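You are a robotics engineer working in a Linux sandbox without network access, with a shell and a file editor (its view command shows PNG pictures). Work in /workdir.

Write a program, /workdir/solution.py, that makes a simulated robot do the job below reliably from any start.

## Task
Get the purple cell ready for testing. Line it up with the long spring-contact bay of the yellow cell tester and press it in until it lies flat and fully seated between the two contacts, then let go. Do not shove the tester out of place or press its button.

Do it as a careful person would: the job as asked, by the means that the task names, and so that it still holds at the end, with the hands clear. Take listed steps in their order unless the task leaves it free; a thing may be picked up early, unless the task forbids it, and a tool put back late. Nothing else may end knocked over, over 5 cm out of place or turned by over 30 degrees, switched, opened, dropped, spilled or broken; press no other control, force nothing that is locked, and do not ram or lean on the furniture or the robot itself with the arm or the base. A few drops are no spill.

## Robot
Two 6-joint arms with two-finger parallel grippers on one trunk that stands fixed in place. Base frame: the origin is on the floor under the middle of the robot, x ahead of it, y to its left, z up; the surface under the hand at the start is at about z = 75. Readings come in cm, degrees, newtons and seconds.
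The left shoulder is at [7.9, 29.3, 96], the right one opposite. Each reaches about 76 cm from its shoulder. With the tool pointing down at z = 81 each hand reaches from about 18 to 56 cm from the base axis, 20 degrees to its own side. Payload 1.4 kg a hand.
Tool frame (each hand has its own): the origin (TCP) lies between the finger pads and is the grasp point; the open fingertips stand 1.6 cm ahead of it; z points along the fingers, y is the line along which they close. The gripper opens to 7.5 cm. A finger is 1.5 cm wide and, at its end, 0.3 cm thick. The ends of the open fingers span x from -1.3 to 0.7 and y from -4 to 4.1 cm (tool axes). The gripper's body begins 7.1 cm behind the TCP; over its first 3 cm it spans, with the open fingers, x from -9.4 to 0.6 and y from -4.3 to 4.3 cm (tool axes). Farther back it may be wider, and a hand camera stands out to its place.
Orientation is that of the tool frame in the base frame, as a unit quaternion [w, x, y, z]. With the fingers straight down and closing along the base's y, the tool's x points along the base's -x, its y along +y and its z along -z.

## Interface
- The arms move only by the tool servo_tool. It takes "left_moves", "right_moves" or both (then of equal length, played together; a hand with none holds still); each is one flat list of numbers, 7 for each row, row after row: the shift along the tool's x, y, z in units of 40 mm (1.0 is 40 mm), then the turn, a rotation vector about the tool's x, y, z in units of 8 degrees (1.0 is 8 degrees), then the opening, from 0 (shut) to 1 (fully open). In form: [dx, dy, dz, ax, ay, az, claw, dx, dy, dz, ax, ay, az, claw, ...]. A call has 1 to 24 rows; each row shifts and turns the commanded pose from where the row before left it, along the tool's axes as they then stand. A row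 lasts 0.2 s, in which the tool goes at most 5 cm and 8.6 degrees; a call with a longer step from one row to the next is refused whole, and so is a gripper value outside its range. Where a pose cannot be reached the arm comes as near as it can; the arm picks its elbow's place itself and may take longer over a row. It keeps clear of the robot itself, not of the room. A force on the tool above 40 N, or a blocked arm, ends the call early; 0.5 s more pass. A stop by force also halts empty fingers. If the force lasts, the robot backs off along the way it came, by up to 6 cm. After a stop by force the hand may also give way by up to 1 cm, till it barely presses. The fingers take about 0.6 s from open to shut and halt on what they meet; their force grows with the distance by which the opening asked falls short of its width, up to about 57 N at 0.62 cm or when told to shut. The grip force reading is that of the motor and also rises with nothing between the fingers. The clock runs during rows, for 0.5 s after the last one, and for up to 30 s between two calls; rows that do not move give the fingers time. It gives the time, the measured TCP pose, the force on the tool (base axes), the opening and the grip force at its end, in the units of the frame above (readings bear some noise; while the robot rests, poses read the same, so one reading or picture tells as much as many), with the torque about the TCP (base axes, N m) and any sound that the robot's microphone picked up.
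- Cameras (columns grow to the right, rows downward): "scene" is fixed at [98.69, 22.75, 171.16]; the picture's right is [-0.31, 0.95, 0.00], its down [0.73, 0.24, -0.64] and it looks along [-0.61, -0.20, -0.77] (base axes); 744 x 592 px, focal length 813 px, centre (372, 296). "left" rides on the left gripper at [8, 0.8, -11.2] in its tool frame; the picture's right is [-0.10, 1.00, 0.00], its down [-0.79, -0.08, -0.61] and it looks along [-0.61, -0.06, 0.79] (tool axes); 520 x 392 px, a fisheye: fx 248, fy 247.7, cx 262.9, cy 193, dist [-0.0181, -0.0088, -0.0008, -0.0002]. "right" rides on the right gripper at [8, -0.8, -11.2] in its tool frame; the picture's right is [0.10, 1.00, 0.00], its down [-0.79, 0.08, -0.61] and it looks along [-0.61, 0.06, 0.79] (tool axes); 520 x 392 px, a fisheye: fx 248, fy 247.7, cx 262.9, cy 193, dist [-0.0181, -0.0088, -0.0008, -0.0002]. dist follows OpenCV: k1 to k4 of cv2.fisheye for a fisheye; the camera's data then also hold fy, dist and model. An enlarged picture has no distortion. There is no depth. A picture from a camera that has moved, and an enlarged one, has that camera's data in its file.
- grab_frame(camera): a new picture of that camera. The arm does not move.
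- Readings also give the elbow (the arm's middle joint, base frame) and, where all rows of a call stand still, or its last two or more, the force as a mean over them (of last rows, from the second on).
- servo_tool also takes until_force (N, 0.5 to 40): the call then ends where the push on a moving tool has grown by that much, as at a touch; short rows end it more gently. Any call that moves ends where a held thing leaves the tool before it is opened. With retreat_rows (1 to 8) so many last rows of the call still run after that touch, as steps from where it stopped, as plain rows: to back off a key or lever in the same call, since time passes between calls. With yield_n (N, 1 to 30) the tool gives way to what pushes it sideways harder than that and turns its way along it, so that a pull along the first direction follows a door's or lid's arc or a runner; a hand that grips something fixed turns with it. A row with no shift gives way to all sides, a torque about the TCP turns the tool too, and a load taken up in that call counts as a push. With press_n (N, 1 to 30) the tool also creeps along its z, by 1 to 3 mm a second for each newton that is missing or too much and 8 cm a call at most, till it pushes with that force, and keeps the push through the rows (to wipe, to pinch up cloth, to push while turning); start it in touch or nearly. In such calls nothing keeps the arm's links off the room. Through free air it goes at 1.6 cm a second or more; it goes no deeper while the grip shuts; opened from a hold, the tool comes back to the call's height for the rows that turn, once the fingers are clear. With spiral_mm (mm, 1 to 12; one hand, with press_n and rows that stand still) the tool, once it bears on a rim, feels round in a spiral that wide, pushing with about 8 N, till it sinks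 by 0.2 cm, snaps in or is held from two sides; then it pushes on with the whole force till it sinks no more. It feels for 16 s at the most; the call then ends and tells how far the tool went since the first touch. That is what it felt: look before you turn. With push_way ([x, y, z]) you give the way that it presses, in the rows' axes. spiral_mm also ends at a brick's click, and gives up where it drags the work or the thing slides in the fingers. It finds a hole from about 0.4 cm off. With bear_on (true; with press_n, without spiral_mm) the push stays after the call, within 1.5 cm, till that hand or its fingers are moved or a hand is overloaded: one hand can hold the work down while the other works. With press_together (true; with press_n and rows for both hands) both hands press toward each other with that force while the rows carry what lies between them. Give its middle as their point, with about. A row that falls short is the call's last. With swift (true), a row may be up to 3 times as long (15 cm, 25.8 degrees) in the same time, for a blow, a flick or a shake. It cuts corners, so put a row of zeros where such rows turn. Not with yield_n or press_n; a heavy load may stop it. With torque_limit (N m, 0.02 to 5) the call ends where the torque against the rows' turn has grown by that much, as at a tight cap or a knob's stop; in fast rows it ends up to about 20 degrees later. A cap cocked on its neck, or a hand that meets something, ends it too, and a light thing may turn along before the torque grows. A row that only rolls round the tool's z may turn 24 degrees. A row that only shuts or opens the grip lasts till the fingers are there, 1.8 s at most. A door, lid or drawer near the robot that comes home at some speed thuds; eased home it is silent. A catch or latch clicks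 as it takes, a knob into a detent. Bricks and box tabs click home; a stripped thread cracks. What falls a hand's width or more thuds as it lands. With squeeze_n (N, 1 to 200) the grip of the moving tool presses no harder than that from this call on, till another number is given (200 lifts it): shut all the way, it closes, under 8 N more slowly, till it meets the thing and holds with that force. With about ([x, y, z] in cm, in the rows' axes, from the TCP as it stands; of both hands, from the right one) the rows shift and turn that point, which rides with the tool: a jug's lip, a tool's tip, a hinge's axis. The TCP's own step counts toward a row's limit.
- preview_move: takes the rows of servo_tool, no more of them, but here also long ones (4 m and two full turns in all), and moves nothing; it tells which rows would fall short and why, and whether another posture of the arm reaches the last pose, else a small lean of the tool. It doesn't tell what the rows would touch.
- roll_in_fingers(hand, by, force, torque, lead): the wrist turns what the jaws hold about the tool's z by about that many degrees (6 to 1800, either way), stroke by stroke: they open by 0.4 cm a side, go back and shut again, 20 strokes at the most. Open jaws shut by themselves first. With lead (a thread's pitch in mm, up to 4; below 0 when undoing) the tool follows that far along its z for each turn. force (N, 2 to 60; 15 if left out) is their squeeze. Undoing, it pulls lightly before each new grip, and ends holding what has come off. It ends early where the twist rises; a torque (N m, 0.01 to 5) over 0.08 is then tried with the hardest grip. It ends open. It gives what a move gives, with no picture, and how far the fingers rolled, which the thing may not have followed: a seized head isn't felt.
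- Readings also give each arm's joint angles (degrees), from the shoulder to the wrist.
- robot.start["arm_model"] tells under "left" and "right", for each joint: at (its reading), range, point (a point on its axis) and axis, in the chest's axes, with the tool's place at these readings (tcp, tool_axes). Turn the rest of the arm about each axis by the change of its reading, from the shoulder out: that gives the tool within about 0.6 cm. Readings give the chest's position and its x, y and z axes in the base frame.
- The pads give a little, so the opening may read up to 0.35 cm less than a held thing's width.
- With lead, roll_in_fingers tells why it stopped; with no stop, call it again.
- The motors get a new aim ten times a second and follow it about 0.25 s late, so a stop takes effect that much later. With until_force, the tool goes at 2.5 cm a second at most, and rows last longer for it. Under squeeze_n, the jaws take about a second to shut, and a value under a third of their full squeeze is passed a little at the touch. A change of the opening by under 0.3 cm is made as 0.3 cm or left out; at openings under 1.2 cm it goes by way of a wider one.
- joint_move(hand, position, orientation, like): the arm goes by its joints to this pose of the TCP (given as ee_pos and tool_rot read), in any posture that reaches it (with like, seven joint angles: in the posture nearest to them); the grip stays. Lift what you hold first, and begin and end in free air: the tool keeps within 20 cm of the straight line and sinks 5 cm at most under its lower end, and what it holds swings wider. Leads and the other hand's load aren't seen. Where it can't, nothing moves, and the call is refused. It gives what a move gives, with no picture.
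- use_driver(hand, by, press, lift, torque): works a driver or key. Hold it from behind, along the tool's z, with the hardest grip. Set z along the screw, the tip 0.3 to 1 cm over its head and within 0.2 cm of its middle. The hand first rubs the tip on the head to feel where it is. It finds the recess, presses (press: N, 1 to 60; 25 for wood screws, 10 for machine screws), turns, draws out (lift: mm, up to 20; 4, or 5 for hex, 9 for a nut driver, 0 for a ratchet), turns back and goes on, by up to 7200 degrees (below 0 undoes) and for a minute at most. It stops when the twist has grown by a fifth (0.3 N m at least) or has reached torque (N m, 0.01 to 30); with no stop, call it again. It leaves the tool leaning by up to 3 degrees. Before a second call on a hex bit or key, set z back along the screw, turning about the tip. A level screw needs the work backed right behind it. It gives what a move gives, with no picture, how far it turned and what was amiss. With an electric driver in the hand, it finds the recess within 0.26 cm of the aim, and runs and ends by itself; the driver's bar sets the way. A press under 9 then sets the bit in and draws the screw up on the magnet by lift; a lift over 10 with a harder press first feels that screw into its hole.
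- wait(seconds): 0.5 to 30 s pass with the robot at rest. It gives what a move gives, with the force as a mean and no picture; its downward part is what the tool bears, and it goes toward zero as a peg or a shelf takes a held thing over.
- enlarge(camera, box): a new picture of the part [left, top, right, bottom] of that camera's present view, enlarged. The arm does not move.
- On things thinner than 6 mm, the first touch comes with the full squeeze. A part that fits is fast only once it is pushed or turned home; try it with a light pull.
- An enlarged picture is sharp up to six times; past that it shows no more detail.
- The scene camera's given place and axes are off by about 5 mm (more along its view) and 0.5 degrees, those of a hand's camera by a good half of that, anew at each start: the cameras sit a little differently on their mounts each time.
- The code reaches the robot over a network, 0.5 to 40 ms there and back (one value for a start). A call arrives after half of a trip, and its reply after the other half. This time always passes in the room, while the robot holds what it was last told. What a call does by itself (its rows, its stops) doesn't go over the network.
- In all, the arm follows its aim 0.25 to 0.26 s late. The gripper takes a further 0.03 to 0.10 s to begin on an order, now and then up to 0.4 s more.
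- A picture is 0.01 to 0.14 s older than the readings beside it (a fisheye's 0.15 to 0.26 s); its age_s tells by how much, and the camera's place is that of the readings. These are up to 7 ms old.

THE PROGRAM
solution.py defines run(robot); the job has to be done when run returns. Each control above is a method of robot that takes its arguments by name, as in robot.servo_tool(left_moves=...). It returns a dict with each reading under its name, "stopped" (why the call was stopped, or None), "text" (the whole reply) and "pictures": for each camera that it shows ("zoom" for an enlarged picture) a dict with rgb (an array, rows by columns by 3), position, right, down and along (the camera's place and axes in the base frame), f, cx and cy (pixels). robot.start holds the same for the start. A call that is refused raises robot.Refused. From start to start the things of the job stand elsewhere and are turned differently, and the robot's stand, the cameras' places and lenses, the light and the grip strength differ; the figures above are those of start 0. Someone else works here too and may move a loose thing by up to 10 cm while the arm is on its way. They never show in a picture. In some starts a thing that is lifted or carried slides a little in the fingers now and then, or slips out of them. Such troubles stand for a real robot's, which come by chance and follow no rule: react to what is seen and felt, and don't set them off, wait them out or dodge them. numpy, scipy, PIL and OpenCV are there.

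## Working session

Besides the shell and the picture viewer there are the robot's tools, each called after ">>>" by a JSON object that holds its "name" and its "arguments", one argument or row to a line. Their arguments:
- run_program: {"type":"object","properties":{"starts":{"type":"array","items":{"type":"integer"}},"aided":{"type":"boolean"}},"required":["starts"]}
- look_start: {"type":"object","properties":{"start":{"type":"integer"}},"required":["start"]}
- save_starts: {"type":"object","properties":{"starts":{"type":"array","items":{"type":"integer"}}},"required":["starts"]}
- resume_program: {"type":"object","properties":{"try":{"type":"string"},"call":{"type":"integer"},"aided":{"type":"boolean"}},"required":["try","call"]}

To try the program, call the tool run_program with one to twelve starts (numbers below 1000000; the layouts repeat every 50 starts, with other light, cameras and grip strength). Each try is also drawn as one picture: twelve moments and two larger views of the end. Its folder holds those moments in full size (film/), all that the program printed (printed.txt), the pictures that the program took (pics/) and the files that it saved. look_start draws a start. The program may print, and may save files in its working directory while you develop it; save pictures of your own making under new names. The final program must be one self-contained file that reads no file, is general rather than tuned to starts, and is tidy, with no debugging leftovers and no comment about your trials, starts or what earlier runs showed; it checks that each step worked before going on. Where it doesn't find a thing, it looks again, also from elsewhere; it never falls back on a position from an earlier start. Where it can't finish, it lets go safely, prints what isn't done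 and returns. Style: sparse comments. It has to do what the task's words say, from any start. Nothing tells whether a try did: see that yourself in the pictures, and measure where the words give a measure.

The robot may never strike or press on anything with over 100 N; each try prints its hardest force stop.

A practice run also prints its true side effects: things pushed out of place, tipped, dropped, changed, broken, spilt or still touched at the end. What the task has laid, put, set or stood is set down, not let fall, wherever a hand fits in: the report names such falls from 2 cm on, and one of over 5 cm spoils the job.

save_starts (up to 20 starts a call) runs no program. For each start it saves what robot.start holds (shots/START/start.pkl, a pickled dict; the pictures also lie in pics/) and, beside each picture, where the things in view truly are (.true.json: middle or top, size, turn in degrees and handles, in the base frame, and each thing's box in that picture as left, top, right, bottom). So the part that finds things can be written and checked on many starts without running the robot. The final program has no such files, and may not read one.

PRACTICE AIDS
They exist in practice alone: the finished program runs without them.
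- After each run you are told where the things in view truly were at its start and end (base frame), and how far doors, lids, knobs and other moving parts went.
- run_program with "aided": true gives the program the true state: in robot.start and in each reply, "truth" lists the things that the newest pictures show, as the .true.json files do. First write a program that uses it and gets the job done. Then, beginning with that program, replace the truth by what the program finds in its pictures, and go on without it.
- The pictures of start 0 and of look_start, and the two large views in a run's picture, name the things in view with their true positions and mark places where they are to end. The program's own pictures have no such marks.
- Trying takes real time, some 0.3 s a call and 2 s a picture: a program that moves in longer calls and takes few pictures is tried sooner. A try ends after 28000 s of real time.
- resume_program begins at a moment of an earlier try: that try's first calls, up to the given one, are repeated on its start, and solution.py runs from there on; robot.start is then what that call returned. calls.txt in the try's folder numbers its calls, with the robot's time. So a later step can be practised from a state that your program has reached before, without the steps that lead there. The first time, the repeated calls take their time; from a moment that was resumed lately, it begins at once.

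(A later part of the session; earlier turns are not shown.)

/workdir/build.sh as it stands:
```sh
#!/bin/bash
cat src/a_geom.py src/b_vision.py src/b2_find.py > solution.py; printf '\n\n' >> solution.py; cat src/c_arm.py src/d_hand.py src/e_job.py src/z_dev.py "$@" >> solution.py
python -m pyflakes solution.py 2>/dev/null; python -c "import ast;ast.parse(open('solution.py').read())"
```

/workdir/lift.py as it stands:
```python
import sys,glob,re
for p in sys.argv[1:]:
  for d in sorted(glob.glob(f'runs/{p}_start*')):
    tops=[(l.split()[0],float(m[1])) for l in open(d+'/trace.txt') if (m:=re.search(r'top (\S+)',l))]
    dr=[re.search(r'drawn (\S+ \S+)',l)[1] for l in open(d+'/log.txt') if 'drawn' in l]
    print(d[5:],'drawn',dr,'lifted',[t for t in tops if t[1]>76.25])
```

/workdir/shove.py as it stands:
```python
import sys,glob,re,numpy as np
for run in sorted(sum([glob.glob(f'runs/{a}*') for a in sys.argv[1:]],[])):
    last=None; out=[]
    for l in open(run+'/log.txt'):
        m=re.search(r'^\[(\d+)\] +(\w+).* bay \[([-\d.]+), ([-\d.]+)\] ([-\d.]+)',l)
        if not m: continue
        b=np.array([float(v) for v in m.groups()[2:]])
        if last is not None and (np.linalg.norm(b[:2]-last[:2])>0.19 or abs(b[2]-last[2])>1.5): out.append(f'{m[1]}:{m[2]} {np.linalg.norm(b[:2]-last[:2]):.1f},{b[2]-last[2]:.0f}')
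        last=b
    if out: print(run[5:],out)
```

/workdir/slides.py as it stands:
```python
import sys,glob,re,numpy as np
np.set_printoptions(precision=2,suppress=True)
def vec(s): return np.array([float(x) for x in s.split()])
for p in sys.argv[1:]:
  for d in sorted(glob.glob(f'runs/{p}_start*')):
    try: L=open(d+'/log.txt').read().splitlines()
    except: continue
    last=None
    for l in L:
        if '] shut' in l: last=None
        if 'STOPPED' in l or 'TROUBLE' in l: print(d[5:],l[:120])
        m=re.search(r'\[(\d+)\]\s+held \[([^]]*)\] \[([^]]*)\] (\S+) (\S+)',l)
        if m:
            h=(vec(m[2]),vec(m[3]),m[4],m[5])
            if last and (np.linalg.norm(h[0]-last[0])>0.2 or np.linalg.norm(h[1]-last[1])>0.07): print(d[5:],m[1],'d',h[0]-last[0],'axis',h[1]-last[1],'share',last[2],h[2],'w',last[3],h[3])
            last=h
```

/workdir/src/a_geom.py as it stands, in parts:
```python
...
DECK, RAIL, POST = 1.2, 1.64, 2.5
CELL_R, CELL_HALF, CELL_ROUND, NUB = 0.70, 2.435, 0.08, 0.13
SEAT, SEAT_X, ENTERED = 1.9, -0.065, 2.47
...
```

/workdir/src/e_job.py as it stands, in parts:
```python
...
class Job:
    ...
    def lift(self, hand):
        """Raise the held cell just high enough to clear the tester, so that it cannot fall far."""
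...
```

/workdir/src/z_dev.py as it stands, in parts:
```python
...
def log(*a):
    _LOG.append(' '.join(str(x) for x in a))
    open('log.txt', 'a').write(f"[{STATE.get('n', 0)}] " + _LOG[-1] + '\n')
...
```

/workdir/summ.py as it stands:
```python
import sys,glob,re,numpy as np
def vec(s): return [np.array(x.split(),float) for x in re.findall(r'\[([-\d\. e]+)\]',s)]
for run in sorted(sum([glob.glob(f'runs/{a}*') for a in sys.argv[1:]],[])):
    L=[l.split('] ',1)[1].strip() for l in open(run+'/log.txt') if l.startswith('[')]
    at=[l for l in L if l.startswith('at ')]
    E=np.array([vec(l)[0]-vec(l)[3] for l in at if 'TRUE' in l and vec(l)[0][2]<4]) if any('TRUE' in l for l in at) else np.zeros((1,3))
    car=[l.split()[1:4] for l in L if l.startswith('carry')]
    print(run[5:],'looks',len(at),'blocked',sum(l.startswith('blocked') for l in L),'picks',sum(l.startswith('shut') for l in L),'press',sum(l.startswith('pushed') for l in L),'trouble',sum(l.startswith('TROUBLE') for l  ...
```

```bash
cd /workdir; sed -i 's/CELL_R, CELL_HALF, CELL_ROUND, NUB = 0.70, 2.435, 0.08, 0.13/CELL_R, CELL_HALF, CELL_ROUND = 0.70, 2.435, 0.08/' src/a_geom.py; ./build.sh; cat > check.sh <<'E'
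python summ.py $1; python shove.py $1; python lift.py $1; python slides.py $1 | grep -v "left the tool; the commanded pose is now the measured one No*n*e*$"; grep -l Traceback runs/$1_*/log.txt; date
E
chmod +x check.sh
```

```text
(no output)
```

>>> {"name": "run_program", "arguments": {
  "starts": [103,104,105,110,116,122,126,130,132,133],
  "aided": true
}}

```text
start 103: the program ran to its end; ended at 105 s after 97 calls; force stops 0; side effects: none; picture: runs/035_start103/film.png
truly, at the start (base frame, cm): lithium cell middle [34.0, -10.4, 75.7], turned -132.0 degrees; tester bay top [48.9, 0.6, 76.2], turned 45.0 degrees; left pad reverse key middle [42.6, -24.1, 77.5], slid to -0.0 (shut 0.0, open 0.2); left pad inner key middle [42.7, -26.0, 77.5], slid to -0.0 (shut 0.0, open 0.2); right pad reverse key middle [38.4, -29.2, 77.5], slid to -0.0 (shut 0.0, open 0.2); remote control lid middle [41.0, -26.9, 77.0], turned to -0.0 degrees (shut 0.0, open 125.0); left pad outer key middle [44.6, -23.9, 77.5], slid to -0.0 (shut 0.0, open 0.2); right pad inner key middle [40.2, -29.2, 77.5], slid to -0.0 (shut 0.0, open 0.2); left pad forward key middle [44.6, -25.8, 77.5], slid to -0.0 (shut 0.0, open 0.2); lithium cell middle [39.4, -25.7, 75.9], turned -129.0 degrees; right pad outer key middle [38.6, -31.1, 77.5], slid to -0.0 (shut 0.0, open 0.2); right pad forward key middle [40.5, -31.0, 77.5], slid to -0.0 (shut 0.0, open 0.2); remote control middle [41.1, -27.1, 76.0], turned -129.0 degrees; near small motor flag middle [39.5, -34.9, 75.8], turned to -0.0 degrees (shut 0.0, open 360.0); near small motor middle [39.9, -35.2, 75.8], turned 53.0 degrees; near gear motor flag middle [36.9, -36.3, 75.5], turned to 0.0 degrees (shut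 0.0, open 360.0)
truly, at the end (base frame, cm): lithium cell middle [48.9, 0.6, 76.9], turned 45.0 degrees; tester bay top [48.8, 0.6, 76.2], turned 45.0 degrees; test button middle [48.5, 3.8, 76.5], slid to -0.0 (shut 0.0, open 0.2); cell tester middle [47.0, 2.5, 76.2], turned 45.0 degrees; craft stick offcut middle [62.0, 1.9, 75.1], turned -35.0 degrees; craft stick middle [58.3, -11.0, 75.1], turned -132.0 degrees; craft stick middle [64.1, -5.2, 75.1], turned -127.0 degrees; lithium cell middle [22.0, -45.3, 76.1], turned -134.0 degrees; right pad outer key middle [38.6, -31.1, 77.5], slid to -0.0 (shut 0.0, open 0.2); right pad reverse key middle [38.4, -29.2, 77.5], slid to -0.0 (shut 0.0, open 0.2); near gear motor flag middle [36.9, -36.3, 75.5], turned to 0.0 degrees (shut 0.0, open 360.0); right pad forward key middle [40.5, -31.0, 77.5], slid to -0.0 (shut 0.0, open 0.2); right pad inner key middle [40.2, -29.2, 77.5], slid to -0.0 (shut 0.0, open 0.2); cell tray middle [23.7, -47.0, 75.7], turned -135.0 degrees; near gear motor middle [39.0, -37.0, 75.5], turned 71.0 degrees; near small motor flag middle [39.5, -34.9, 75.8], turned to -0.0 degrees (shut 0.0, open 360.0)
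truly, parts that move: left pad reverse key slides from 0 (shut) to 2 (open) mm: -0 at the start, -0 to -0 on the way, -0 at the end; left pad inner key slides from 0 (shut) to 2 (open) mm: -0 at the start, -0 to -0 on the way, -0 at the end; right pad reverse key slides from 0 (shut) to 2 (open) mm: -0 at the start, -0 to -0 on the way, -0 at the end; remote control lid turns from 0 (shut) to 125 (open) degrees: -0 at the start, -0 to -0 on the way, -0 at the end; left pad outer key slides from 0 (shut) to 2 (open) mm: -0 at the start, -0 to -0 on the way, -0 at the end; right pad inner key slides from 0 (shut) to 2 (open) mm: -0 at the start, -0 to -0 on the way, -0 at the end; left pad forward key slides from 0 (shut) to 2 (open) mm: -0 at the start, -0 to -0 on the way, -0 at the end; right pad outer key slides from 0 (shut) to 2 (open) mm: -0 at the start, -0 to -0 on the way, -0 at the end
The cell is seated in the tester.
TRUE [ 0.07 -0.07  1.9 ] yaw 45.0 bay [48.8, 0.6] 45.0 top 76.2

start 104: the program ran to its end; ended at 92 s after 84 calls; force stops 0; side effects: none; picture: runs/035_start104/film.png
truly, at the start (base frame, cm): lithium cell middle [40.8, -5.6, 75.7], turned -57.0 degrees; tester bay top [52.4, 4.2, 76.2], turned 45.0 degrees; right pad reverse key middle [41.9, -25.7, 77.5], slid to -0.0 (shut 0.0, open 0.2); right pad outer key middle [42.1, -27.5, 77.5], slid to -0.0 (shut 0.0, open 0.2); lithium cell middle [43.0, -22.1, 75.9], turned -129.0 degrees; right pad inner key middle [43.8, -25.7, 77.5], slid to -0.0 (shut 0.0, open 0.2); left pad reverse key middle [46.1, -20.6, 77.5], slid to -0.0 (shut 0.0, open 0.2); remote control lid middle [44.6, -23.4, 77.0], turned to -0.0 degrees (shut 0.0, open 125.0); left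 pad inner key middle [46.2, -22.4, 77.5], slid to -0.0 (shut 0.0, open 0.2); right pad forward key middle [44.0, -27.5, 77.5], slid to -0.0 (shut 0.0, open 0.2); left pad outer key middle [48.1, -20.4, 77.5], slid to -0.0 (shut 0.0, open 0.2); remote control middle [44.6, -23.5, 76.0], turned -129.0 degrees; left pad forward key middle [48.2, -22.3, 77.5], slid to -0.0 (shut 0.0, open 0.2); near gear motor flag middle [40.4, -32.7, 75.5], turned to 0.0 degrees (shut 0.0, open 360.0); near small motor flag middle [43.0, -31.3, 75.8], turned to -0.0 degrees (shut 0.0, open 360.0); near small motor middle [43.4, -31.7, 75.8], turned 53.0 degrees
truly, at the end (base frame, cm): lithium cell middle [52.4, 4.1, 76.9], turned 45.0 degrees; tester bay top [52.4, 4.1, 76.2], turned 45.0 degrees; test button middle [52.0, 7.3, 76.5], slid to -0.0 (shut 0.0, open 0.2); cell tester middle [50.5, 6.0, 76.2], turned 45.0 degrees; craft stick middle [61.9, -7.4, 75.1], turned -132.0 degrees; lithium cell middle [25.5, -41.8, 76.1], turned -134.0 degrees; craft stick middle [67.6, -1.7, 75.1], turned -127.0 degrees; cell tray middle [27.2, -43.5, 75.7], turned -135.0 degrees; spare motor middle [15.9, -45.6, 75.8], turned -75.0 degrees; near gear motor flag middle [40.4, -32.7, 75.5], turned to 0.0 degrees (shut 0.0, open 360.0); right pad outer key middle [42.1, -27.5, 77.5], slid to -0.0 (shut 0.0, open 0.2); left pad outer key middle [48.1, -20.4, 77.5], slid to -0.0 (shut 0.0, open 0.2); right pad reverse key middle [41.9, -25.7, 77.5], slid to -0.0 (shut 0.0, open 0.2); near gear motor middle [42.5, -33.5, 75.5], turned 71.0 degrees; left pad reverse key middle [46.1, -20.6, 77.5], slid to -0.0 (shut 0.0, open 0.2); right pad forward key middle [44.0, -27.5, 77.5], slid to -0.0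 (shut 0.0, open 0.2)
truly, parts that move: right pad reverse key slides from 0 (shut) to 2 (open) mm: -0 at the start, -0 to -0 on the way, -0 at the end; right pad outer key slides from 0 (shut) to 2 (open) mm: -0 at the start, -0 to -0 on the way, -0 at the end; right pad inner key slides from 0 (shut) to 2 (open) mm: -0 at the start, -0 to -0 on the way, -0 at the end; left pad reverse key slides from 0 (shut) to 2 (open) mm: -0 at the start, -0 to -0 on the way, -0 at the end; remote control lid turns from 0 (shut) to 125 (open) degrees: -0 at the start, -0 to -0 on the way, -0 at the end; left pad inner key slides from 0 (shut) to 2 (open) mm: -0 at the start, -0 to -0 on the way, -0 at the end; right pad forward key slides from 0 (shut) to 2 (open) mm: -0 at the start, -0 to -0 on the way, -0 at the end; left pad outer key slides from 0 (shut) to 2 (open) mm: -0 at the start, -0 to -0 on the way, -0 at the end
The cell is seated in the tester.
TRUE [0.  0.  1.9] yaw 45.0 bay [52.4, 4.1] 45.0 top 76.2

start 105: the program ran to its end; ended at 84 s after 73 calls; force stops 0; side effects: none; picture: runs/035_start105/film.png
truly, at the start (base frame, cm): lithium cell middle [31.4, -11.7, 75.7], turned 64.0 degrees; tester bay top [45.3, 4.2, 76.2], turned 45.0 degrees; right pad reverse key middle [34.9, -25.7, 77.5], slid to -0.0 (shut 0.0, open 0.2); left pad reverse key middle [39.0, -20.6, 77.5], slid to -0.0 (shut 0.0, open 0.2); right pad inner key middle [36.7, -25.7, 77.5], slid to -0.0 (shut 0.0, open 0.2); left pad inner key middle [39.1, -22.4, 77.5], slid to -0.0 (shut 0.0, open 0.2); remote control lid middle [37.5, -23.4, 77.0], turned to -0.0 degrees (shut 0.0, open 125.0); right pad outer key middle [35.1, -27.5, 77.5], slid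 to -0.0 (shut 0.0, open 0.2); lithium cell middle [35.9, -22.1, 75.9], turned -129.0 degrees; left pad outer key middle [41.0, -20.4, 77.5], slid to -0.0 (shut 0.0, open 0.2); right pad forward key middle [36.9, -27.5, 77.5], slid to -0.0 (shut 0.0, open 0.2); left pad forward key middle [41.1, -22.3, 77.5], slid to -0.0 (shut 0.0, open 0.2); remote control middle [37.6, -23.5, 76.0], turned -129.0 degrees; near small motor middle [36.4, -31.7, 75.8], turned 53.0 degrees; near gear motor middle [35.4, -33.5, 75.5], turned 71.0 degrees; cell tester middle [43.5, 6.0, 76.2], turned 45.0 degrees
truly, at the end (base frame, cm): lithium cell middle [45.3, 4.2, 76.9], turned 45.0 degrees; tester bay top [45.3, 4.2, 76.2], turned 45.0 degrees; test button middle [45.0, 7.4, 76.5], slid to -0.0 (shut 0.0, open 0.2); cell tester middle [43.5, 6.0, 76.2], turned 45.0 degrees; craft stick offcut middle [58.5, 5.4, 75.1], turned -35.0 degrees; craft stick middle [54.8, -7.4, 75.1], turned -132.0 degrees; craft stick middle [57.2, -6.0, 75.1], turned -125.0 degrees; craft stick middle [60.5, -1.7, 75.1], turned -127.0 degrees; craft stick middle [59.6, -4.6, 75.1], turned -132.0 degrees; right pad outer key middle [35.1, -27.5, 77.5], slid to -0.0 (shut 0.0, open 0.2); lithium cell middle [18.4, -41.8, 76.1], turned -134.0 degrees; right pad reverse key middle [34.9, -25.7, 77.5], slid to -0.0 (shut 0.0, open 0.2); near gear motor middle [35.4, -33.5, 75.5], turned 71.0 degrees; right pad forward key middle [36.9, -27.5, 77.5], slid to -0.0 (shut 0.0, open 0.2); cell tray middle [20.2, -43.5, 75.7], turned -135.0 degrees; near small motor middle [36.4, -31.7, 75.8], turned 53.0 degrees
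truly, parts that move: right pad reverse key slides from 0 (shut) to 2 (open) mm: -0 at the start, -0 to -0 on the way, -0 at the end; left pad reverse key slides from 0 (shut) to 2 (open) mm: -0 at the start, -0 to -0 on the way, -0 at the end; right pad inner key slides from 0 (shut) to 2 (open) mm: -0 at the start, -0 to -0 on the way, -0 at the end; left pad inner key slides from 0 (shut) to 2 (open) mm: -0 at the start, -0 to -0 on the way, -0 at the end; remote control lid turns from 0 (shut) to 125 (open) degrees: -0 at the start, -0 to -0 on the way, -0 at the end; right pad outer key slides from 0 (shut) to 2 (open) mm: -0 at the start, -0 to -0 on the way, -0 at the end; left pad outer key slides from 0 (shut) to 2 (open) mm: -0 at the start, -0 to -0 on the way, -0 at the end; right pad forward key slides from 0 (shut) to 2 (open) mm: -0 at the start, -0 to -0 on the way, -0 at the end
The cell is seated in the tester.
TRUE [0.  0.  1.9] yaw 45.0 bay [45.3, 4.2] 45.0 top 76.2

start 110: the program ran to its end; ended at 79 s after 66 calls; force stops 0; side effects: none; picture: runs/035_start110/film.png
truly, at the start (base frame, cm): lithium cell middle [36.5, -2.7, 75.7], turned -56.0 degrees; tester bay top [45.3, 4.2, 76.2], turned 45.0 degrees; test button middle [45.0, 7.4, 76.5], slid to -0.0 (shut 0.0, open 0.2); left pad reverse key middle [39.1, -20.5, 77.5], slid to -0.0 (shut 0.0, open 0.2); cell tester middle [43.5, 6.0, 76.2], turned 45.0 degrees; left pad inner key middle [39.1, -22.4, 77.5], slid to -0.0 (shut 0.0, open 0.2); right pad reverse key middle [34.9, -25.7, 77.5], slid to -0.0 (shut 0.0, open 0.2); remote control lid middle [37.5, -23.4, 77.0], turned to -0.0 degrees (shut 0.0, open 125.0); left pad outer key middle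 [41.0, -20.4, 77.5], slid to -0.0 (shut 0.0, open 0.2); lithium cell middle [35.9, -22.1, 75.9], turned -129.0 degrees; right pad inner key middle [36.7, -25.7, 77.5], slid to -0.0 (shut 0.0, open 0.2); left pad forward key middle [41.1, -22.3, 77.5], slid to -0.0 (shut 0.0, open 0.2); right pad outer key middle [35.1, -27.5, 77.5], slid to -0.0 (shut 0.0, open 0.2); right pad forward key middle [36.9, -27.5, 77.5], slid to -0.0 (shut 0.0, open 0.2); remote control middle [37.6, -23.5, 76.0], turned -129.0 degrees; near small motor flag middle [36.0, -31.3, 75.8], turned to -0.0 degrees (shut 0.0, open 360.0)
truly, at the end (base frame, cm): lithium cell middle [45.3, 4.1, 76.9], turned 45.0 degrees; tester bay top [45.3, 4.2, 76.2], turned 45.0 degrees; test button middle [44.9, 7.4, 76.5], slid to -0.0 (shut 0.0, open 0.2); cell tester middle [43.4, 6.0, 76.2], turned 45.0 degrees; craft stick offcut middle [58.5, 5.5, 75.1], turned -35.0 degrees; craft stick middle [60.5, -1.7, 75.1], turned -127.0 degrees; right pad outer key middle [35.1, -27.5, 77.5], slid to -0.0 (shut 0.0, open 0.2); near gear motor flag middle [33.3, -32.7, 75.5], turned to 0.0 degrees (shut 0.0, open 360.0); lithium cell middle [18.4, -41.8, 76.1], turned -134.0 degrees; right pad reverse key middle [34.9, -25.7, 77.5], slid to -0.0 (shut 0.0, open 0.2); near gear motor middle [35.4, -33.5, 75.5], turned 71.0 degrees; right pad forward key middle [36.9, -27.5, 77.5], slid to -0.0 (shut 0.0, open 0.2); cell tray middle [20.2, -43.5, 75.7], turned -135.0 degrees; near small motor flag middle [36.0, -31.3, 75.8], turned to -0.0 degrees (shut 0.0, open 360.0); near small motor middle [36.4, -31.6, 75.8], turned 53.0 degrees; right pad inner key middle [36.7, -25.7, 77.5], slid to -0.0 (shut 0.0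, open 0.2)
truly, parts that move: test button slides from 0 (shut) to 2 (open) mm: -0 at the start, -0 to -0 on the way, -0 at the end; left pad reverse key slides from 0 (shut) to 2 (open) mm: -0 at the start, -0 to -0 on the way, -0 at the end; left pad inner key slides from 0 (shut) to 2 (open) mm: -0 at the start, -0 to -0 on the way, -0 at the end; right pad reverse key slides from 0 (shut) to 2 (open) mm: -0 at the start, -0 to -0 on the way, -0 at the end; remote control lid turns from 0 (shut) to 125 (open) degrees: -0 at the start, -0 to -0 on the way, -0 at the end; left pad outer key slides from 0 (shut) to 2 (open) mm: -0 at the start, -0 to -0 on the way, -0 at the end; right pad inner key slides from 0 (shut) to 2 (open) mm: -0 at the start, -0 to -0 on the way, -0 at the end; left pad forward key slides from 0 (shut) to 2 (open) mm: -0 at the start, -0 to -0 on the way, -0 at the end
The cell is seated in the tester.
TRUE [-0.07 -0.07  1.9 ] yaw 45.0 bay [45.3, 4.2] 45.0 top 76.2

start 116: the program ran to its end; ended at 106 s after 95 calls; force stops 0; side effects: none; picture: runs/035_start116/film.png
truly, at the start (base frame, cm): lithium cell middle [31.4, -8.3, 75.7], turned -37.0 degrees; tester bay top [45.3, 4.2, 76.2], turned 45.0 degrees; left pad reverse key middle [39.0, -20.6, 77.5], slid to -0.0 (shut 0.0, open 0.2); left pad outer key middle [41.0, -20.4, 77.5], slid to -0.0 (shut 0.0, open 0.2); left pad inner key middle [39.1, -22.4, 77.5], slid to -0.0 (shut 0.0, open 0.2); lithium cell middle [35.9, -22.1, 75.9], turned -129.0 degrees; remote control lid middle [37.5, -23.4, 77.0], turned to -0.0 degrees (shut 0.0, open 125.0); right pad reverse key middle [34.9, -25.7, 77.5], slid to -0.0 (shut 0.0, open 0.2); test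 button middle [45.0, 7.4, 76.5], slid to -0.0 (shut 0.0, open 0.2); left pad forward key middle [41.1, -22.3, 77.5], slid to -0.0 (shut 0.0, open 0.2); cell tester middle [43.5, 6.0, 76.2], turned 45.0 degrees; right pad inner key middle [36.7, -25.7, 77.5], slid to -0.0 (shut 0.0, open 0.2); remote control middle [37.6, -23.5, 76.0], turned -129.0 degrees; right pad outer key middle [35.1, -27.5, 77.5], slid to -0.0 (shut 0.0, open 0.2); right pad forward key middle [36.9, -27.5, 77.5], slid to -0.0 (shut 0.0, open 0.2); near small motor flag middle [36.0, -31.3, 75.8], turned to -0.0 degrees (shut 0.0, open 360.0)
truly, at the end (base frame, cm): lithium cell middle [45.4, 4.1, 76.9], turned 45.0 degrees; tester bay top [45.3, 4.2, 76.2], turned 45.0 degrees; test button middle [45.0, 7.4, 76.5], slid to -0.0 (shut 0.0, open 0.2); cell tester middle [43.5, 6.0, 76.2], turned 45.0 degrees; craft stick offcut middle [58.5, 5.4, 75.1], turned -35.0 degrees; craft stick middle [54.8, -7.4, 75.1], turned -132.0 degrees; craft stick middle [60.5, -1.7, 75.1], turned -127.0 degrees; lithium cell middle [18.4, -41.8, 76.1], turned -134.0 degrees; right pad outer key middle [35.1, -27.5, 77.5], slid to -0.0 (shut 0.0, open 0.2); near gear motor flag middle [33.3, -32.7, 75.5], turned to 0.0 degrees (shut 0.0, open 360.0); right pad reverse key middle [34.9, -25.7, 77.5], slid to -0.0 (shut 0.0, open 0.2); near gear motor middle [35.4, -33.5, 75.5], turned 71.0 degrees; cell tray middle [20.2, -43.5, 75.7], turned -135.0 degrees; right pad forward key middle [36.9, -27.5, 77.5], slid to -0.0 (shut 0.0, open 0.2); near small motor flag middle [36.0, -31.3, 75.8], turned to -0.0 degrees (shut 0.0, open 360.0); near small motor middle [36.4, -31.7, 75.8], turned 53.0 degrees
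truly, parts that move: left pad reverse key slides from 0 (shut) to 2 (open) mm: -0 at the start, -0 to -0 on the way, -0 at the end; left pad outer key slides from 0 (shut) to 2 (open) mm: -0 at the start, -0 to -0 on the way, -0 at the end; left pad inner key slides from 0 (shut) to 2 (open) mm: -0 at the start, -0 to -0 on the way, -0 at the end; remote control lid turns from 0 (shut) to 125 (open) degrees: -0 at the start, -0 to -0 on the way, -0 at the end; right pad reverse key slides from 0 (shut) to 2 (open) mm: -0 at the start, -0 to -0 on the way, -0 at the end; test button slides from 0 (shut) to 2 (open) mm: -0 at the start, -0 to -0 on the way, -0 at the end; left pad forward key slides from 0 (shut) to 2 (open) mm: -0 at the start, -0 to -0 on the way, -0 at the end; right pad inner key slides from 0 (shut) to 2 (open) mm: -0 at the start, -0 to -0 on the way, -0 at the end
The cell is seated in the tester.
TRUE [ 0.   -0.14  1.9 ] yaw 45.0 bay [45.3, 4.2] 45.0 top 76.2

start 122: the program ran to its end; ended at 104 s after 97 calls; force stops 0; side effects: none; picture: runs/035_start122/film.png
truly, at the start (base frame, cm): lithium cell middle [43.2, 1.8, 75.7], turned -165.0 degrees; tester bay top [52.4, 11.3, 76.2], turned 45.0 degrees; right pad reverse key middle [41.9, -18.6, 77.5], slid to -0.0 (shut 0.0, open 0.2); right pad outer key middle [42.1, -20.5, 77.5], slid to -0.0 (shut 0.0, open 0.2); right pad inner key middle [43.8, -18.6, 77.5], slid to -0.0 (shut 0.0, open 0.2); lithium cell middle [43.0, -15.1, 75.9], turned -129.0 degrees; remote control lid middle [44.6, -16.3, 77.0], turned to -0.0 degrees (shut 0.0, open 125.0); left pad reverse key middle [46.1, -13.5, 77.5], slid to -0.0 (shut 0.0, open 0.2); left pad inner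 key middle [46.2, -15.3, 77.5], slid to -0.0 (shut 0.0, open 0.2); right pad forward key middle [44.0, -20.4, 77.5], slid to -0.0 (shut 0.0, open 0.2); remote control middle [44.6, -16.4, 76.0], turned -129.0 degrees; left pad outer key middle [48.1, -13.3, 77.5], slid to -0.0 (shut 0.0, open 0.2); left pad forward key middle [48.2, -15.2, 77.5], slid to -0.0 (shut 0.0, open 0.2); near gear motor flag middle [40.4, -25.6, 75.5], turned to 0.0 degrees (shut 0.0, open 360.0); near small motor flag middle [43.0, -24.3, 75.8], turned to -0.0 degrees (shut 0.0, open 360.0); near small motor middle [43.4, -24.6, 75.8], turned 53.0 degrees
truly, at the end (base frame, cm): lithium cell middle [52.5, 11.2, 76.9], turned 45.0 degrees; tester bay top [52.4, 11.3, 76.2], turned 45.0 degrees; test button middle [52.1, 14.4, 76.5], slid to -0.0 (shut 0.0, open 0.2); cell tester middle [50.6, 13.1, 76.2], turned 45.0 degrees; craft stick middle [61.9, -0.3, 75.1], turned -132.0 degrees; lithium cell middle [25.5, -34.7, 76.1], turned -134.0 degrees; craft stick middle [64.3, 1.1, 75.1], turned -125.0 degrees; craft stick middle [67.6, 5.4, 75.1], turned -127.0 degrees; cell tray middle [27.2, -36.4, 75.7], turned -135.0 degrees; craft stick middle [66.7, 2.5, 75.1], turned -132.0 degrees; spare motor middle [15.9, -38.5, 75.8], turned -75.0 degrees; solder coil middle [17.7, -44.5, 75.4], turned -135.0 degrees; brass tip cleaner middle [25.5, -48.8, 76.1], turned -135.0 degrees; left pad outer key middle [48.1, -13.3, 77.5], slid to -0.0 (shut 0.0, open 0.2); left pad reverse key middle [46.1, -13.5, 77.5], slid to -0.0 (shut 0.0, open 0.2); near gear motor flag middle [40.4, -25.6, 75.5], turned to 0.0 degrees (shut 0.0, open 360.0)
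truly, parts that move: right pad reverse key slides from 0 (shut) to 2 (open) mm: -0 at the start, -0 to -0 on the way, -0 at the end; right pad outer key slides from 0 (shut) to 2 (open) mm: -0 at the start, -0 to -0 on the way, -0 at the end; right pad inner key slides from 0 (shut) to 2 (open) mm: -0 at the start, -0 to -0 on the way, -0 at the end; remote control lid turns from 0 (shut) to 125 (open) degrees: -0 at the start, -0 to -0 on the way, -0 at the end; left pad reverse key slides from 0 (shut) to 2 (open) mm: -0 at the start, -0 to -0 on the way, -0 at the end; left pad inner key slides from 0 (shut) to 2 (open) mm: -0 at the start, -0 to -0 on the way, -0 at the end; right pad forward key slides from 0 (shut) to 2 (open) mm: -0 at the start, -0 to -0 on the way, -0 at the end; left pad outer key slides from 0 (shut) to 2 (open) mm: -0 at the start, -0 to -0 on the way, -0 at the end
The cell is seated in the tester.
TRUE [ 0.   -0.14  1.9 ] yaw 45.0 bay [52.4, 11.3] 45.0 top 76.2

start 126: the program ran to its end; ended at 111 s after 93 calls; force stops 0; side effects: none; picture: runs/035_start126/film.png
truly, at the start (base frame, cm): lithium cell middle [38.3, -5.6, 75.7], turned 28.0 degrees; tester bay top [52.4, 4.2, 76.2], turned 45.0 degrees; left pad reverse key middle [46.1, -20.6, 77.5], slid to -0.0 (shut 0.0, open 0.2); right pad reverse key middle [41.9, -25.7, 77.5], slid to -0.0 (shut 0.0, open 0.2); left pad inner key middle [46.2, -22.4, 77.5], slid to -0.0 (shut 0.0, open 0.2); remote control lid middle [44.6, -23.4, 77.0], turned to -0.0 degrees (shut 0.0, open 125.0); lithium cell middle [43.0, -22.1, 75.9], turned -129.0 degrees; right pad inner key middle [43.8, -25.7, 77.5], slid to -0.0 (shut 0.0, open 0.2); left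 pad outer key middle [48.1, -20.4, 77.5], slid to -0.0 (shut 0.0, open 0.2); right pad outer key middle [42.1, -27.5, 77.5], slid to -0.0 (shut 0.0, open 0.2); left pad forward key middle [48.2, -22.3, 77.5], slid to -0.0 (shut 0.0, open 0.2); right pad forward key middle [44.0, -27.5, 77.5], slid to -0.0 (shut 0.0, open 0.2); remote control middle [44.6, -23.5, 76.0], turned -129.0 degrees; near small motor middle [43.4, -31.7, 75.8], turned 53.0 degrees; near gear motor middle [42.5, -33.5, 75.5], turned 71.0 degrees; cell tester middle [50.6, 6.0, 76.2], turned 45.0 degrees
truly, at the end (base frame, cm): lithium cell middle [52.4, 4.1, 76.9], turned 45.0 degrees; tester bay top [52.3, 4.1, 76.2], turned 45.0 degrees; test button middle [52.0, 7.3, 76.5], slid to -0.0 (shut 0.0, open 0.2); cell tester middle [50.5, 6.0, 76.2], turned 45.0 degrees; craft stick offcut middle [65.5, 5.4, 75.1], turned -35.0 degrees; craft stick middle [61.9, -7.4, 75.1], turned -132.0 degrees; craft stick middle [64.3, -6.0, 75.1], turned -125.0 degrees; lithium cell middle [25.5, -41.8, 76.1], turned -134.0 degrees; craft stick middle [67.6, -1.7, 75.1], turned -127.0 degrees; craft stick middle [66.7, -4.6, 75.1], turned -132.0 degrees; cell tray middle [27.2, -43.5, 75.7], turned -135.0 degrees; spare motor middle [15.9, -45.6, 75.8], turned -75.0 degrees; right pad outer key middle [42.1, -27.5, 77.5], slid to -0.0 (shut 0.0, open 0.2); right pad reverse key middle [41.9, -25.7, 77.5], slid to -0.0 (shut 0.0, open 0.2); left pad outer key middle [48.1, -20.4, 77.5], slid to -0.0 (shut 0.0, open 0.2); near gear motor middle [42.5, -33.5, 75.5], turned 71.0 degrees
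truly, parts that move: left pad reverse key slides from 0 (shut) to 2 (open) mm: -0 at the start, -0 to -0 on the way, -0 at the end; right pad reverse key slides from 0 (shut) to 2 (open) mm: -0 at the start, -0 to -0 on the way, -0 at the end; left pad inner key slides from 0 (shut) to 2 (open) mm: -0 at the start, -0 to -0 on the way, -0 at the end; remote control lid turns from 0 (shut) to 125 (open) degrees: -0 at the start, -0 to -0 on the way, -0 at the end; right pad inner key slides from 0 (shut) to 2 (open) mm: -0 at the start, -0 to -0 on the way, -0 at the end; left pad outer key slides from 0 (shut) to 2 (open) mm: -0 at the start, -0 to -0 on the way, -0 at the end; right pad outer key slides from 0 (shut) to 2 (open) mm: -0 at the start, -0 to -0 on the way, -0 at the end; left pad forward key slides from 0 (shut) to 2 (open) mm: -0 at the start, -0 to -0 on the way, -0 at the end
The cell is seated in the tester.
TRUE [ 0.07 -0.07  1.9 ] yaw 45.0 bay [52.3, 4.1] 45.0 top 76.2

start 130: the program ran to its end; ended at 72 s after 62 calls; force stops 0; side effects: none; picture: runs/035_start130/film.png
truly, at the start (base frame, cm): lithium cell middle [39.1, -6.7, 75.7], turned -19.0 degrees; tester bay top [52.4, 4.2, 76.2], turned 45.0 degrees; right pad reverse key middle [41.9, -25.7, 77.5], slid to -0.0 (shut 0.0, open 0.2); left pad reverse key middle [46.1, -20.6, 77.5], slid to -0.0 (shut 0.0, open 0.2); lithium cell middle [43.0, -22.1, 75.9], turned -129.0 degrees; remote control lid middle [44.6, -23.4, 77.0], turned to -0.0 degrees (shut 0.0, open 125.0); left pad inner key middle [46.2, -22.4, 77.5], slid to -0.0 (shut 0.0, open 0.2); right pad inner key middle [43.8, -25.7, 77.5], slid to -0.0 (shut 0.0, open 0.2); right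 pad outer key middle [42.1, -27.5, 77.5], slid to -0.0 (shut 0.0, open 0.2); left pad outer key middle [48.1, -20.4, 77.5], slid to -0.0 (shut 0.0, open 0.2); remote control middle [44.6, -23.5, 76.0], turned -129.0 degrees; left pad forward key middle [48.2, -22.3, 77.5], slid to -0.0 (shut 0.0, open 0.2); right pad forward key middle [44.0, -27.5, 77.5], slid to -0.0 (shut 0.0, open 0.2); cell tester middle [50.6, 6.0, 76.2], turned 45.0 degrees; test button middle [52.0, 7.4, 76.5], slid to -0.0 (shut 0.0, open 0.2); near small motor flag middle [43.0, -31.3, 75.8], turned to -0.0 degrees (shut 0.0, open 360.0)
truly, at the end (base frame, cm): lithium cell middle [52.4, 4.1, 76.9], turned 45.0 degrees; tester bay top [52.3, 4.1, 76.2], turned 45.0 degrees; test button middle [52.0, 7.3, 76.5], slid to -0.0 (shut 0.0, open 0.2); cell tester middle [50.5, 6.0, 76.2], turned 45.0 degrees; craft stick middle [61.9, -7.4, 75.1], turned -132.0 degrees; craft stick middle [67.6, -1.7, 75.1], turned -127.0 degrees; lithium cell middle [25.5, -41.8, 76.1], turned -134.0 degrees; craft stick middle [66.7, -4.6, 75.1], turned -132.0 degrees; cell tray middle [27.2, -43.5, 75.7], turned -135.0 degrees; spare motor middle [15.9, -45.6, 75.8], turned -75.0 degrees; near gear motor flag middle [40.4, -32.7, 75.5], turned to 0.0 degrees (shut 0.0, open 360.0); right pad outer key middle [42.1, -27.5, 77.5], slid to -0.0 (shut 0.0, open 0.2); left pad outer key middle [48.1, -20.4, 77.5], slid to -0.0 (shut 0.0, open 0.2); right pad reverse key middle [41.9, -25.7, 77.5], slid to -0.0 (shut 0.0, open 0.2); near gear motor middle [42.5, -33.5, 75.5], turned 71.0 degrees; left pad reverse key middle [46.1, -20.6, 77.5], slid to -0.0 (shut 0.0, open 0.2)
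truly, parts that move: right pad reverse key slides from 0 (shut) to 2 (open) mm: -0 at the start, -0 to -0 on the way, -0 at the end; left pad reverse key slides from 0 (shut) to 2 (open) mm: -0 at the start, -0 to -0 on the way, -0 at the end; remote control lid turns from 0 (shut) to 125 (open) degrees: -0 at the start, -0 to -0 on the way, -0 at the end; left pad inner key slides from 0 (shut) to 2 (open) mm: -0 at the start, -0 to -0 on the way, -0 at the end; right pad inner key slides from 0 (shut) to 2 (open) mm: -0 at the start, -0 to -0 on the way, -0 at the end; right pad outer key slides from 0 (shut) to 2 (open) mm: -0 at the start, -0 to -0 on the way, -0 at the end; left pad outer key slides from 0 (shut) to 2 (open) mm: -0 at the start, -0 to -0 on the way, -0 at the end; left pad forward key slides from 0 (shut) to 2 (open) mm: -0 at the start, -0 to -0 on the way, -0 at the end
The cell is seated in the tester.
TRUE [ 0.07 -0.07  1.9 ] yaw 45.0 bay [52.3, 4.1] 45.0 top 76.2

start 132: the program ran to its end; ended at 125 s after 115 calls; force stops 0; side effects: none; picture: runs/035_start132/film.png
truly, at the start (base frame, cm): lithium cell middle [40.1, -5.6, 75.7], turned -99.0 degrees; tester bay top [52.4, 4.2, 76.2], turned 45.0 degrees; left pad reverse key middle [46.1, -20.6, 77.5], slid to -0.0 (shut 0.0, open 0.2); right pad reverse key middle [41.9, -25.7, 77.5], slid to -0.0 (shut 0.0, open 0.2); lithium cell middle [43.0, -22.1, 75.9], turned -129.0 degrees; remote control lid middle [44.6, -23.4, 77.0], turned to -0.0 degrees (shut 0.0, open 125.0); left pad inner key middle [46.2, -22.4, 77.5], slid to -0.0 (shut 0.0, open 0.2); right pad inner key middle [43.8, -25.7, 77.5], slid to -0.0 (shut 0.0, open 0.2); left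 pad outer key middle [48.1, -20.4, 77.5], slid to -0.0 (shut 0.0, open 0.2); right pad outer key middle [42.1, -27.5, 77.5], slid to -0.0 (shut 0.0, open 0.2); left pad forward key middle [48.2, -22.3, 77.5], slid to -0.0 (shut 0.0, open 0.2); remote control middle [44.6, -23.5, 76.0], turned -129.0 degrees; right pad forward key middle [44.0, -27.5, 77.5], slid to -0.0 (shut 0.0, open 0.2); near small motor middle [43.4, -31.7, 75.8], turned 53.0 degrees; test button middle [52.0, 7.4, 76.5], slid to -0.0 (shut 0.0, open 0.2); near gear motor middle [42.5, -33.5, 75.5], turned 71.0 degrees
truly, at the end (base frame, cm): lithium cell middle [52.4, 4.1, 76.9], turned 45.0 degrees; tester bay top [52.4, 4.1, 76.2], turned 45.0 degrees; test button middle [52.0, 7.3, 76.5], slid to -0.0 (shut 0.0, open 0.2); cell tester middle [50.5, 6.0, 76.2], turned 45.0 degrees; craft stick offcut middle [65.5, 5.4, 75.1], turned -35.0 degrees; craft stick middle [61.9, -7.4, 75.1], turned -132.0 degrees; craft stick middle [64.3, -6.0, 75.1], turned -125.0 degrees; lithium cell middle [25.5, -41.8, 76.1], turned -134.0 degrees; craft stick middle [67.6, -1.7, 75.1], turned -127.0 degrees; craft stick middle [66.7, -4.6, 75.1], turned -132.0 degrees; cell tray middle [27.2, -43.5, 75.7], turned -135.0 degrees; spare motor middle [15.9, -45.6, 75.8], turned -75.0 degrees; left pad outer key middle [48.1, -20.4, 77.5], slid to -0.0 (shut 0.0, open 0.2); right pad outer key middle [42.1, -27.5, 77.5], slid to -0.0 (shut 0.0, open 0.2); left pad reverse key middle [46.1, -20.6, 77.5], slid to -0.0 (shut 0.0, open 0.2); right pad reverse key middle [41.9, -25.7, 77.5], slid to -0.0 (shut 0.0, open 0.2)
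truly, parts that move: left pad reverse key slides from 0 (shut) to 2 (open) mm: -0 at the start, -0 to -0 on the way, -0 at the end; right pad reverse key slides from 0 (shut) to 2 (open) mm: -0 at the start, -0 to -0 on the way, -0 at the end; remote control lid turns from 0 (shut) to 125 (open) degrees: -0 at the start, -0 to -0 on the way, -0 at the end; left pad inner key slides from 0 (shut) to 2 (open) mm: -0 at the start, -0 to -0 on the way, -0 at the end; right pad inner key slides from 0 (shut) to 2 (open) mm: -0 at the start, -0 to -0 on the way, -0 at the end; left pad outer key slides from 0 (shut) to 2 (open) mm: -0 at the start, -0 to -0 on the way, -0 at the end; right pad outer key slides from 0 (shut) to 2 (open) mm: -0 at the start, -0 to -0 on the way, -0 at the end; left pad forward key slides from 0 (shut) to 2 (open) mm: -0 at the start, -0 to -0 on the way, -0 at the end
The cell is seated in the tester.
TRUE [0.  0.  1.9] yaw 45.0 bay [52.4, 4.1] 45.0 top 76.2

start 133: the program ran to its end; ended at 82 s after 68 calls; force stops 0; side effects: none; picture: runs/035_start133/film.png
truly, at the start (base frame, cm): lithium cell middle [38.2, -5.7, 75.7], turned -87.0 degrees; tester bay top [48.9, 0.6, 76.2], turned 45.0 degrees; left pad reverse key middle [42.6, -24.1, 77.5], slid to -0.0 (shut 0.0, open 0.2); left pad outer key middle [44.6, -23.9, 77.5], slid to -0.0 (shut 0.0, open 0.2); left pad inner key middle [42.7, -26.0, 77.5], slid to -0.0 (shut 0.0, open 0.2); remote control lid middle [41.0, -26.9, 77.0], turned to -0.0 degrees (shut 0.0, open 125.0); lithium cell middle [39.4, -25.7, 75.9], turned -129.0 degrees; left pad forward key middle [44.6, -25.8, 77.5], slid to -0.0 (shut 0.0, open 0.2); right pad reverse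 key middle [38.4, -29.2, 77.5], slid to -0.0 (shut 0.0, open 0.2); right pad inner key middle [40.2, -29.2, 77.5], slid to -0.0 (shut 0.0, open 0.2); remote control middle [41.1, -27.1, 76.0], turned -129.0 degrees; right pad outer key middle [38.6, -31.1, 77.5], slid to -0.0 (shut 0.0, open 0.2); right pad forward key middle [40.5, -31.0, 77.5], slid to -0.0 (shut 0.0, open 0.2); near small motor middle [39.9, -35.2, 75.8], turned 53.0 degrees; test button middle [48.5, 3.8, 76.5], slid to -0.0 (shut 0.0, open 0.2); cell tester middle [47.0, 2.5, 76.2], turned 45.0 degrees
truly, at the end (base frame, cm): lithium cell middle [48.8, 0.6, 76.9], turned 45.0 degrees; tester bay top [48.8, 0.6, 76.2], turned 45.0 degrees; test button middle [48.5, 3.8, 76.5], slid to -0.0 (shut 0.0, open 0.2); cell tester middle [47.0, 2.4, 76.2], turned 45.0 degrees; craft stick offcut middle [62.0, 1.9, 75.1], turned -35.0 degrees; craft stick middle [64.1, -5.2, 75.1], turned -127.0 degrees; lithium cell middle [22.0, -45.3, 76.1], turned -134.0 degrees; right pad outer key middle [38.6, -31.1, 77.5], slid to -0.0 (shut 0.0, open 0.2); right pad reverse key middle [38.4, -29.2, 77.5], slid to -0.0 (shut 0.0, open 0.2); right pad forward key middle [40.5, -31.0, 77.5], slid to -0.0 (shut 0.0, open 0.2); cell tray middle [23.7, -47.0, 75.7], turned -135.0 degrees; right pad inner key middle [40.2, -29.2, 77.5], slid to -0.0 (shut 0.0, open 0.2); near gear motor middle [39.0, -37.0, 75.5], turned 71.0 degrees; near small motor middle [39.9, -35.2, 75.8], turned 53.0 degrees; remote control lid middle [41.0, -26.9, 77.0], turned to -0.0 degrees (shut 0.0, open 125.0); lithium cell middle [39.4, -25.7, 75.9], turned -129.0 degrees
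truly, parts that move: left pad reverse key slides from 0 (shut) to 2 (open) mm: -0 at the start, -0 to -0 on the way, -0 at the end; left pad outer key slides from 0 (shut) to 2 (open) mm: -0 at the start, -0 to -0 on the way, -0 at the end; left pad inner key slides from 0 (shut) to 2 (open) mm: -0 at the start, -0 to -0 on the way, -0 at the end; remote control lid turns from 0 (shut) to 125 (open) degrees: -0 at the start, -0 to -0 on the way, -0 at the end; left pad forward key slides from 0 (shut) to 2 (open) mm: -0 at the start, -0 to -0 on the way, -0 at the end; right pad reverse key slides from 0 (shut) to 2 (open) mm: -0 at the start, -0 to -0 on the way, -0 at the end; right pad inner key slides from 0 (shut) to 2 (open) mm: -0 at the start, -0 to -0 on the way, -0 at the end; right pad outer key slides from 0 (shut) to 2 (open) mm: -0 at the start, -0 to -0 on the way, -0 at the end
The cell is seated in the tester.
TRUE [0.  0.  1.9] yaw 45.0 bay [48.8, 0.6] 45.0 top 76.2
```

```bash
cd /workdir; ./check.sh 035
```

```text
035_start103 looks 26 blocked 2 picks 1 press 1 trouble 0 err [ 0.16 -0.01  0.16] grip [1, -8, -8] minshare 0.43
035_start104 looks 16 blocked 1 picks 1 press 1 trouble 0 err [ 0.17 -0.02 -0.15] grip [-1, 8, -11] minshare 0.59
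035_start105 looks 10 blocked 0 picks 1 press 1 trouble 0 err [ 0.    0.04 -0.06] grip [1, 0, -6] minshare 0.51
035_start110 looks 6 blocked 0 picks 1 press 1 trouble 0 err [0.04 0.02 0.03] grip [-1, 0, -6] minshare 0.47
035_start116 looks 18 blocked 1 picks 1 press 1 trouble 0 err [ 0.07  0.02 -0.11] grip [-1, 0, -3] minshare 0.56
035_start122 looks 25 blocked 1 picks 1 press 1 trouble 0 err [0.09 0.01 0.06] grip [1, 0, 1] minshare 0.38
035_start126 looks 17 blocked 1 picks 1 press 1 trouble 0 err [ 0.13 -0.01 -0.12] grip [-1, 12, -6] minshare 0.53
035_start130 looks 8 blocked 0 picks 1 press 1 trouble 0 err [ 0.09  0.02 -0.03] grip [-1, 12, -11] minshare 0.53
035_start132 looks 25 blocked 2 picks 1 press 1 trouble 0 err [ 0.08  0.   -0.07] grip [-1, 12, -6] minshare 0.5
035_start133 looks 8 blocked 0 picks 1 press 1 trouble 0 err [ 0.05 -0.05 -0.04] grip [-1, 8, -6] minshare 0.5
035_start103 drawn ['1.97 1.0'] lifted []
035_start104 drawn ['1.87 1.0'] lifted []
035_start105 drawn ['1.83 0.79'] lifted []
035_start110 drawn ['1.66 0.63'] lifted []
035_start116 drawn ['1.78 0.99'] lifted []
035_start122 drawn ['1.63 0.65'] lifted []
035_start126 drawn ['1.84 0.81'] lifted []
035_start130 drawn ['1.79 0.7'] lifted []
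035_start132 drawn ['1.92 0.8'] lifted []
035_start133 drawn ['1.83 1.33'] lifted []
035_start103 26 d [-0.03 -0.16 -0.16] axis [ 0.    0.01 -0.02] share 0.61 0.58 w 1.29 1.29
035_start116 35 d [-0.08 -0.04  0.27] axis [ 0.   -0.   -0.03] share 0.62 0.64 w 1.29 1.27
035_start116 38 d [-0.01  0.05 -0.2 ] axis [0.   0.   0.01] share 0.64 0.65 w 1.27 1.27
035_start122 31 d [ 0.16  0.   -0.32] axis [ 0.    0.   -0.06] share 0.43 0.41 w 1.28 1.28
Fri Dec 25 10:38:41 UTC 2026
```

```bash
cd /workdir && ls && wc -l src/*.py && cat build.sh final.py check.sh
```

```text
body.py
build.sh
cal.pkl
calib.py
check.sh
ds.py
eps.pkl
exp_lib.py
final.py
hue.py
kin.py
lg.sh
lift.py
mont.py
mot.py
pics
rel.py
runs
shots
shove.py
slides.py
solution.py
src
src_old_016
src_old_027
src_old_030
stall.py
start0
summ.py
t1.py
t10.py
t11.py
t12.py
t13.py
t2.py
t3.py
t4.py
t5.py
t6.py
t7.py
t8.py
t9.py
tabulate_starts.py
util.py
wb.py
win.py
   79 src/a_geom.py
   85 src/b2_find.py
  329 src/b_vision.py
   80 src/c_arm.py
  191 src/d_hand.py
  557 src/e_job.py
   69 src/z_dev.py
 1390 total
#!/bin/bash
cat src/a_geom.py src/b_vision.py src/b2_find.py > solution.py; printf '\n\n' >> solution.py; cat src/c_arm.py src/d_hand.py src/e_job.py src/z_dev.py "$@" >> solution.py
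python -m pyflakes solution.py 2>/dev/null; python -c "import ast;ast.parse(open('solution.py').read())"
import re
parts=[open(f'src/{n}.py').read().strip('\n') for n in ('a_geom','b_vision','b2_find','c_arm','d_hand','e_job')]
text='\n\n\n'.join(parts)+'\n'
text=''.join(l for l in text.splitlines(True) if not re.match(r'\s*(log|POL)\(',l))
open('solution.py','w').write(text)
python summ.py $1; python shove.py $1; python lift.py $1; python slides.py $1 | grep -v "left the tool; the commanded pose is now the measured one No*n*e*$"; grep -l Traceback runs/$1_*/log.txt; date
```

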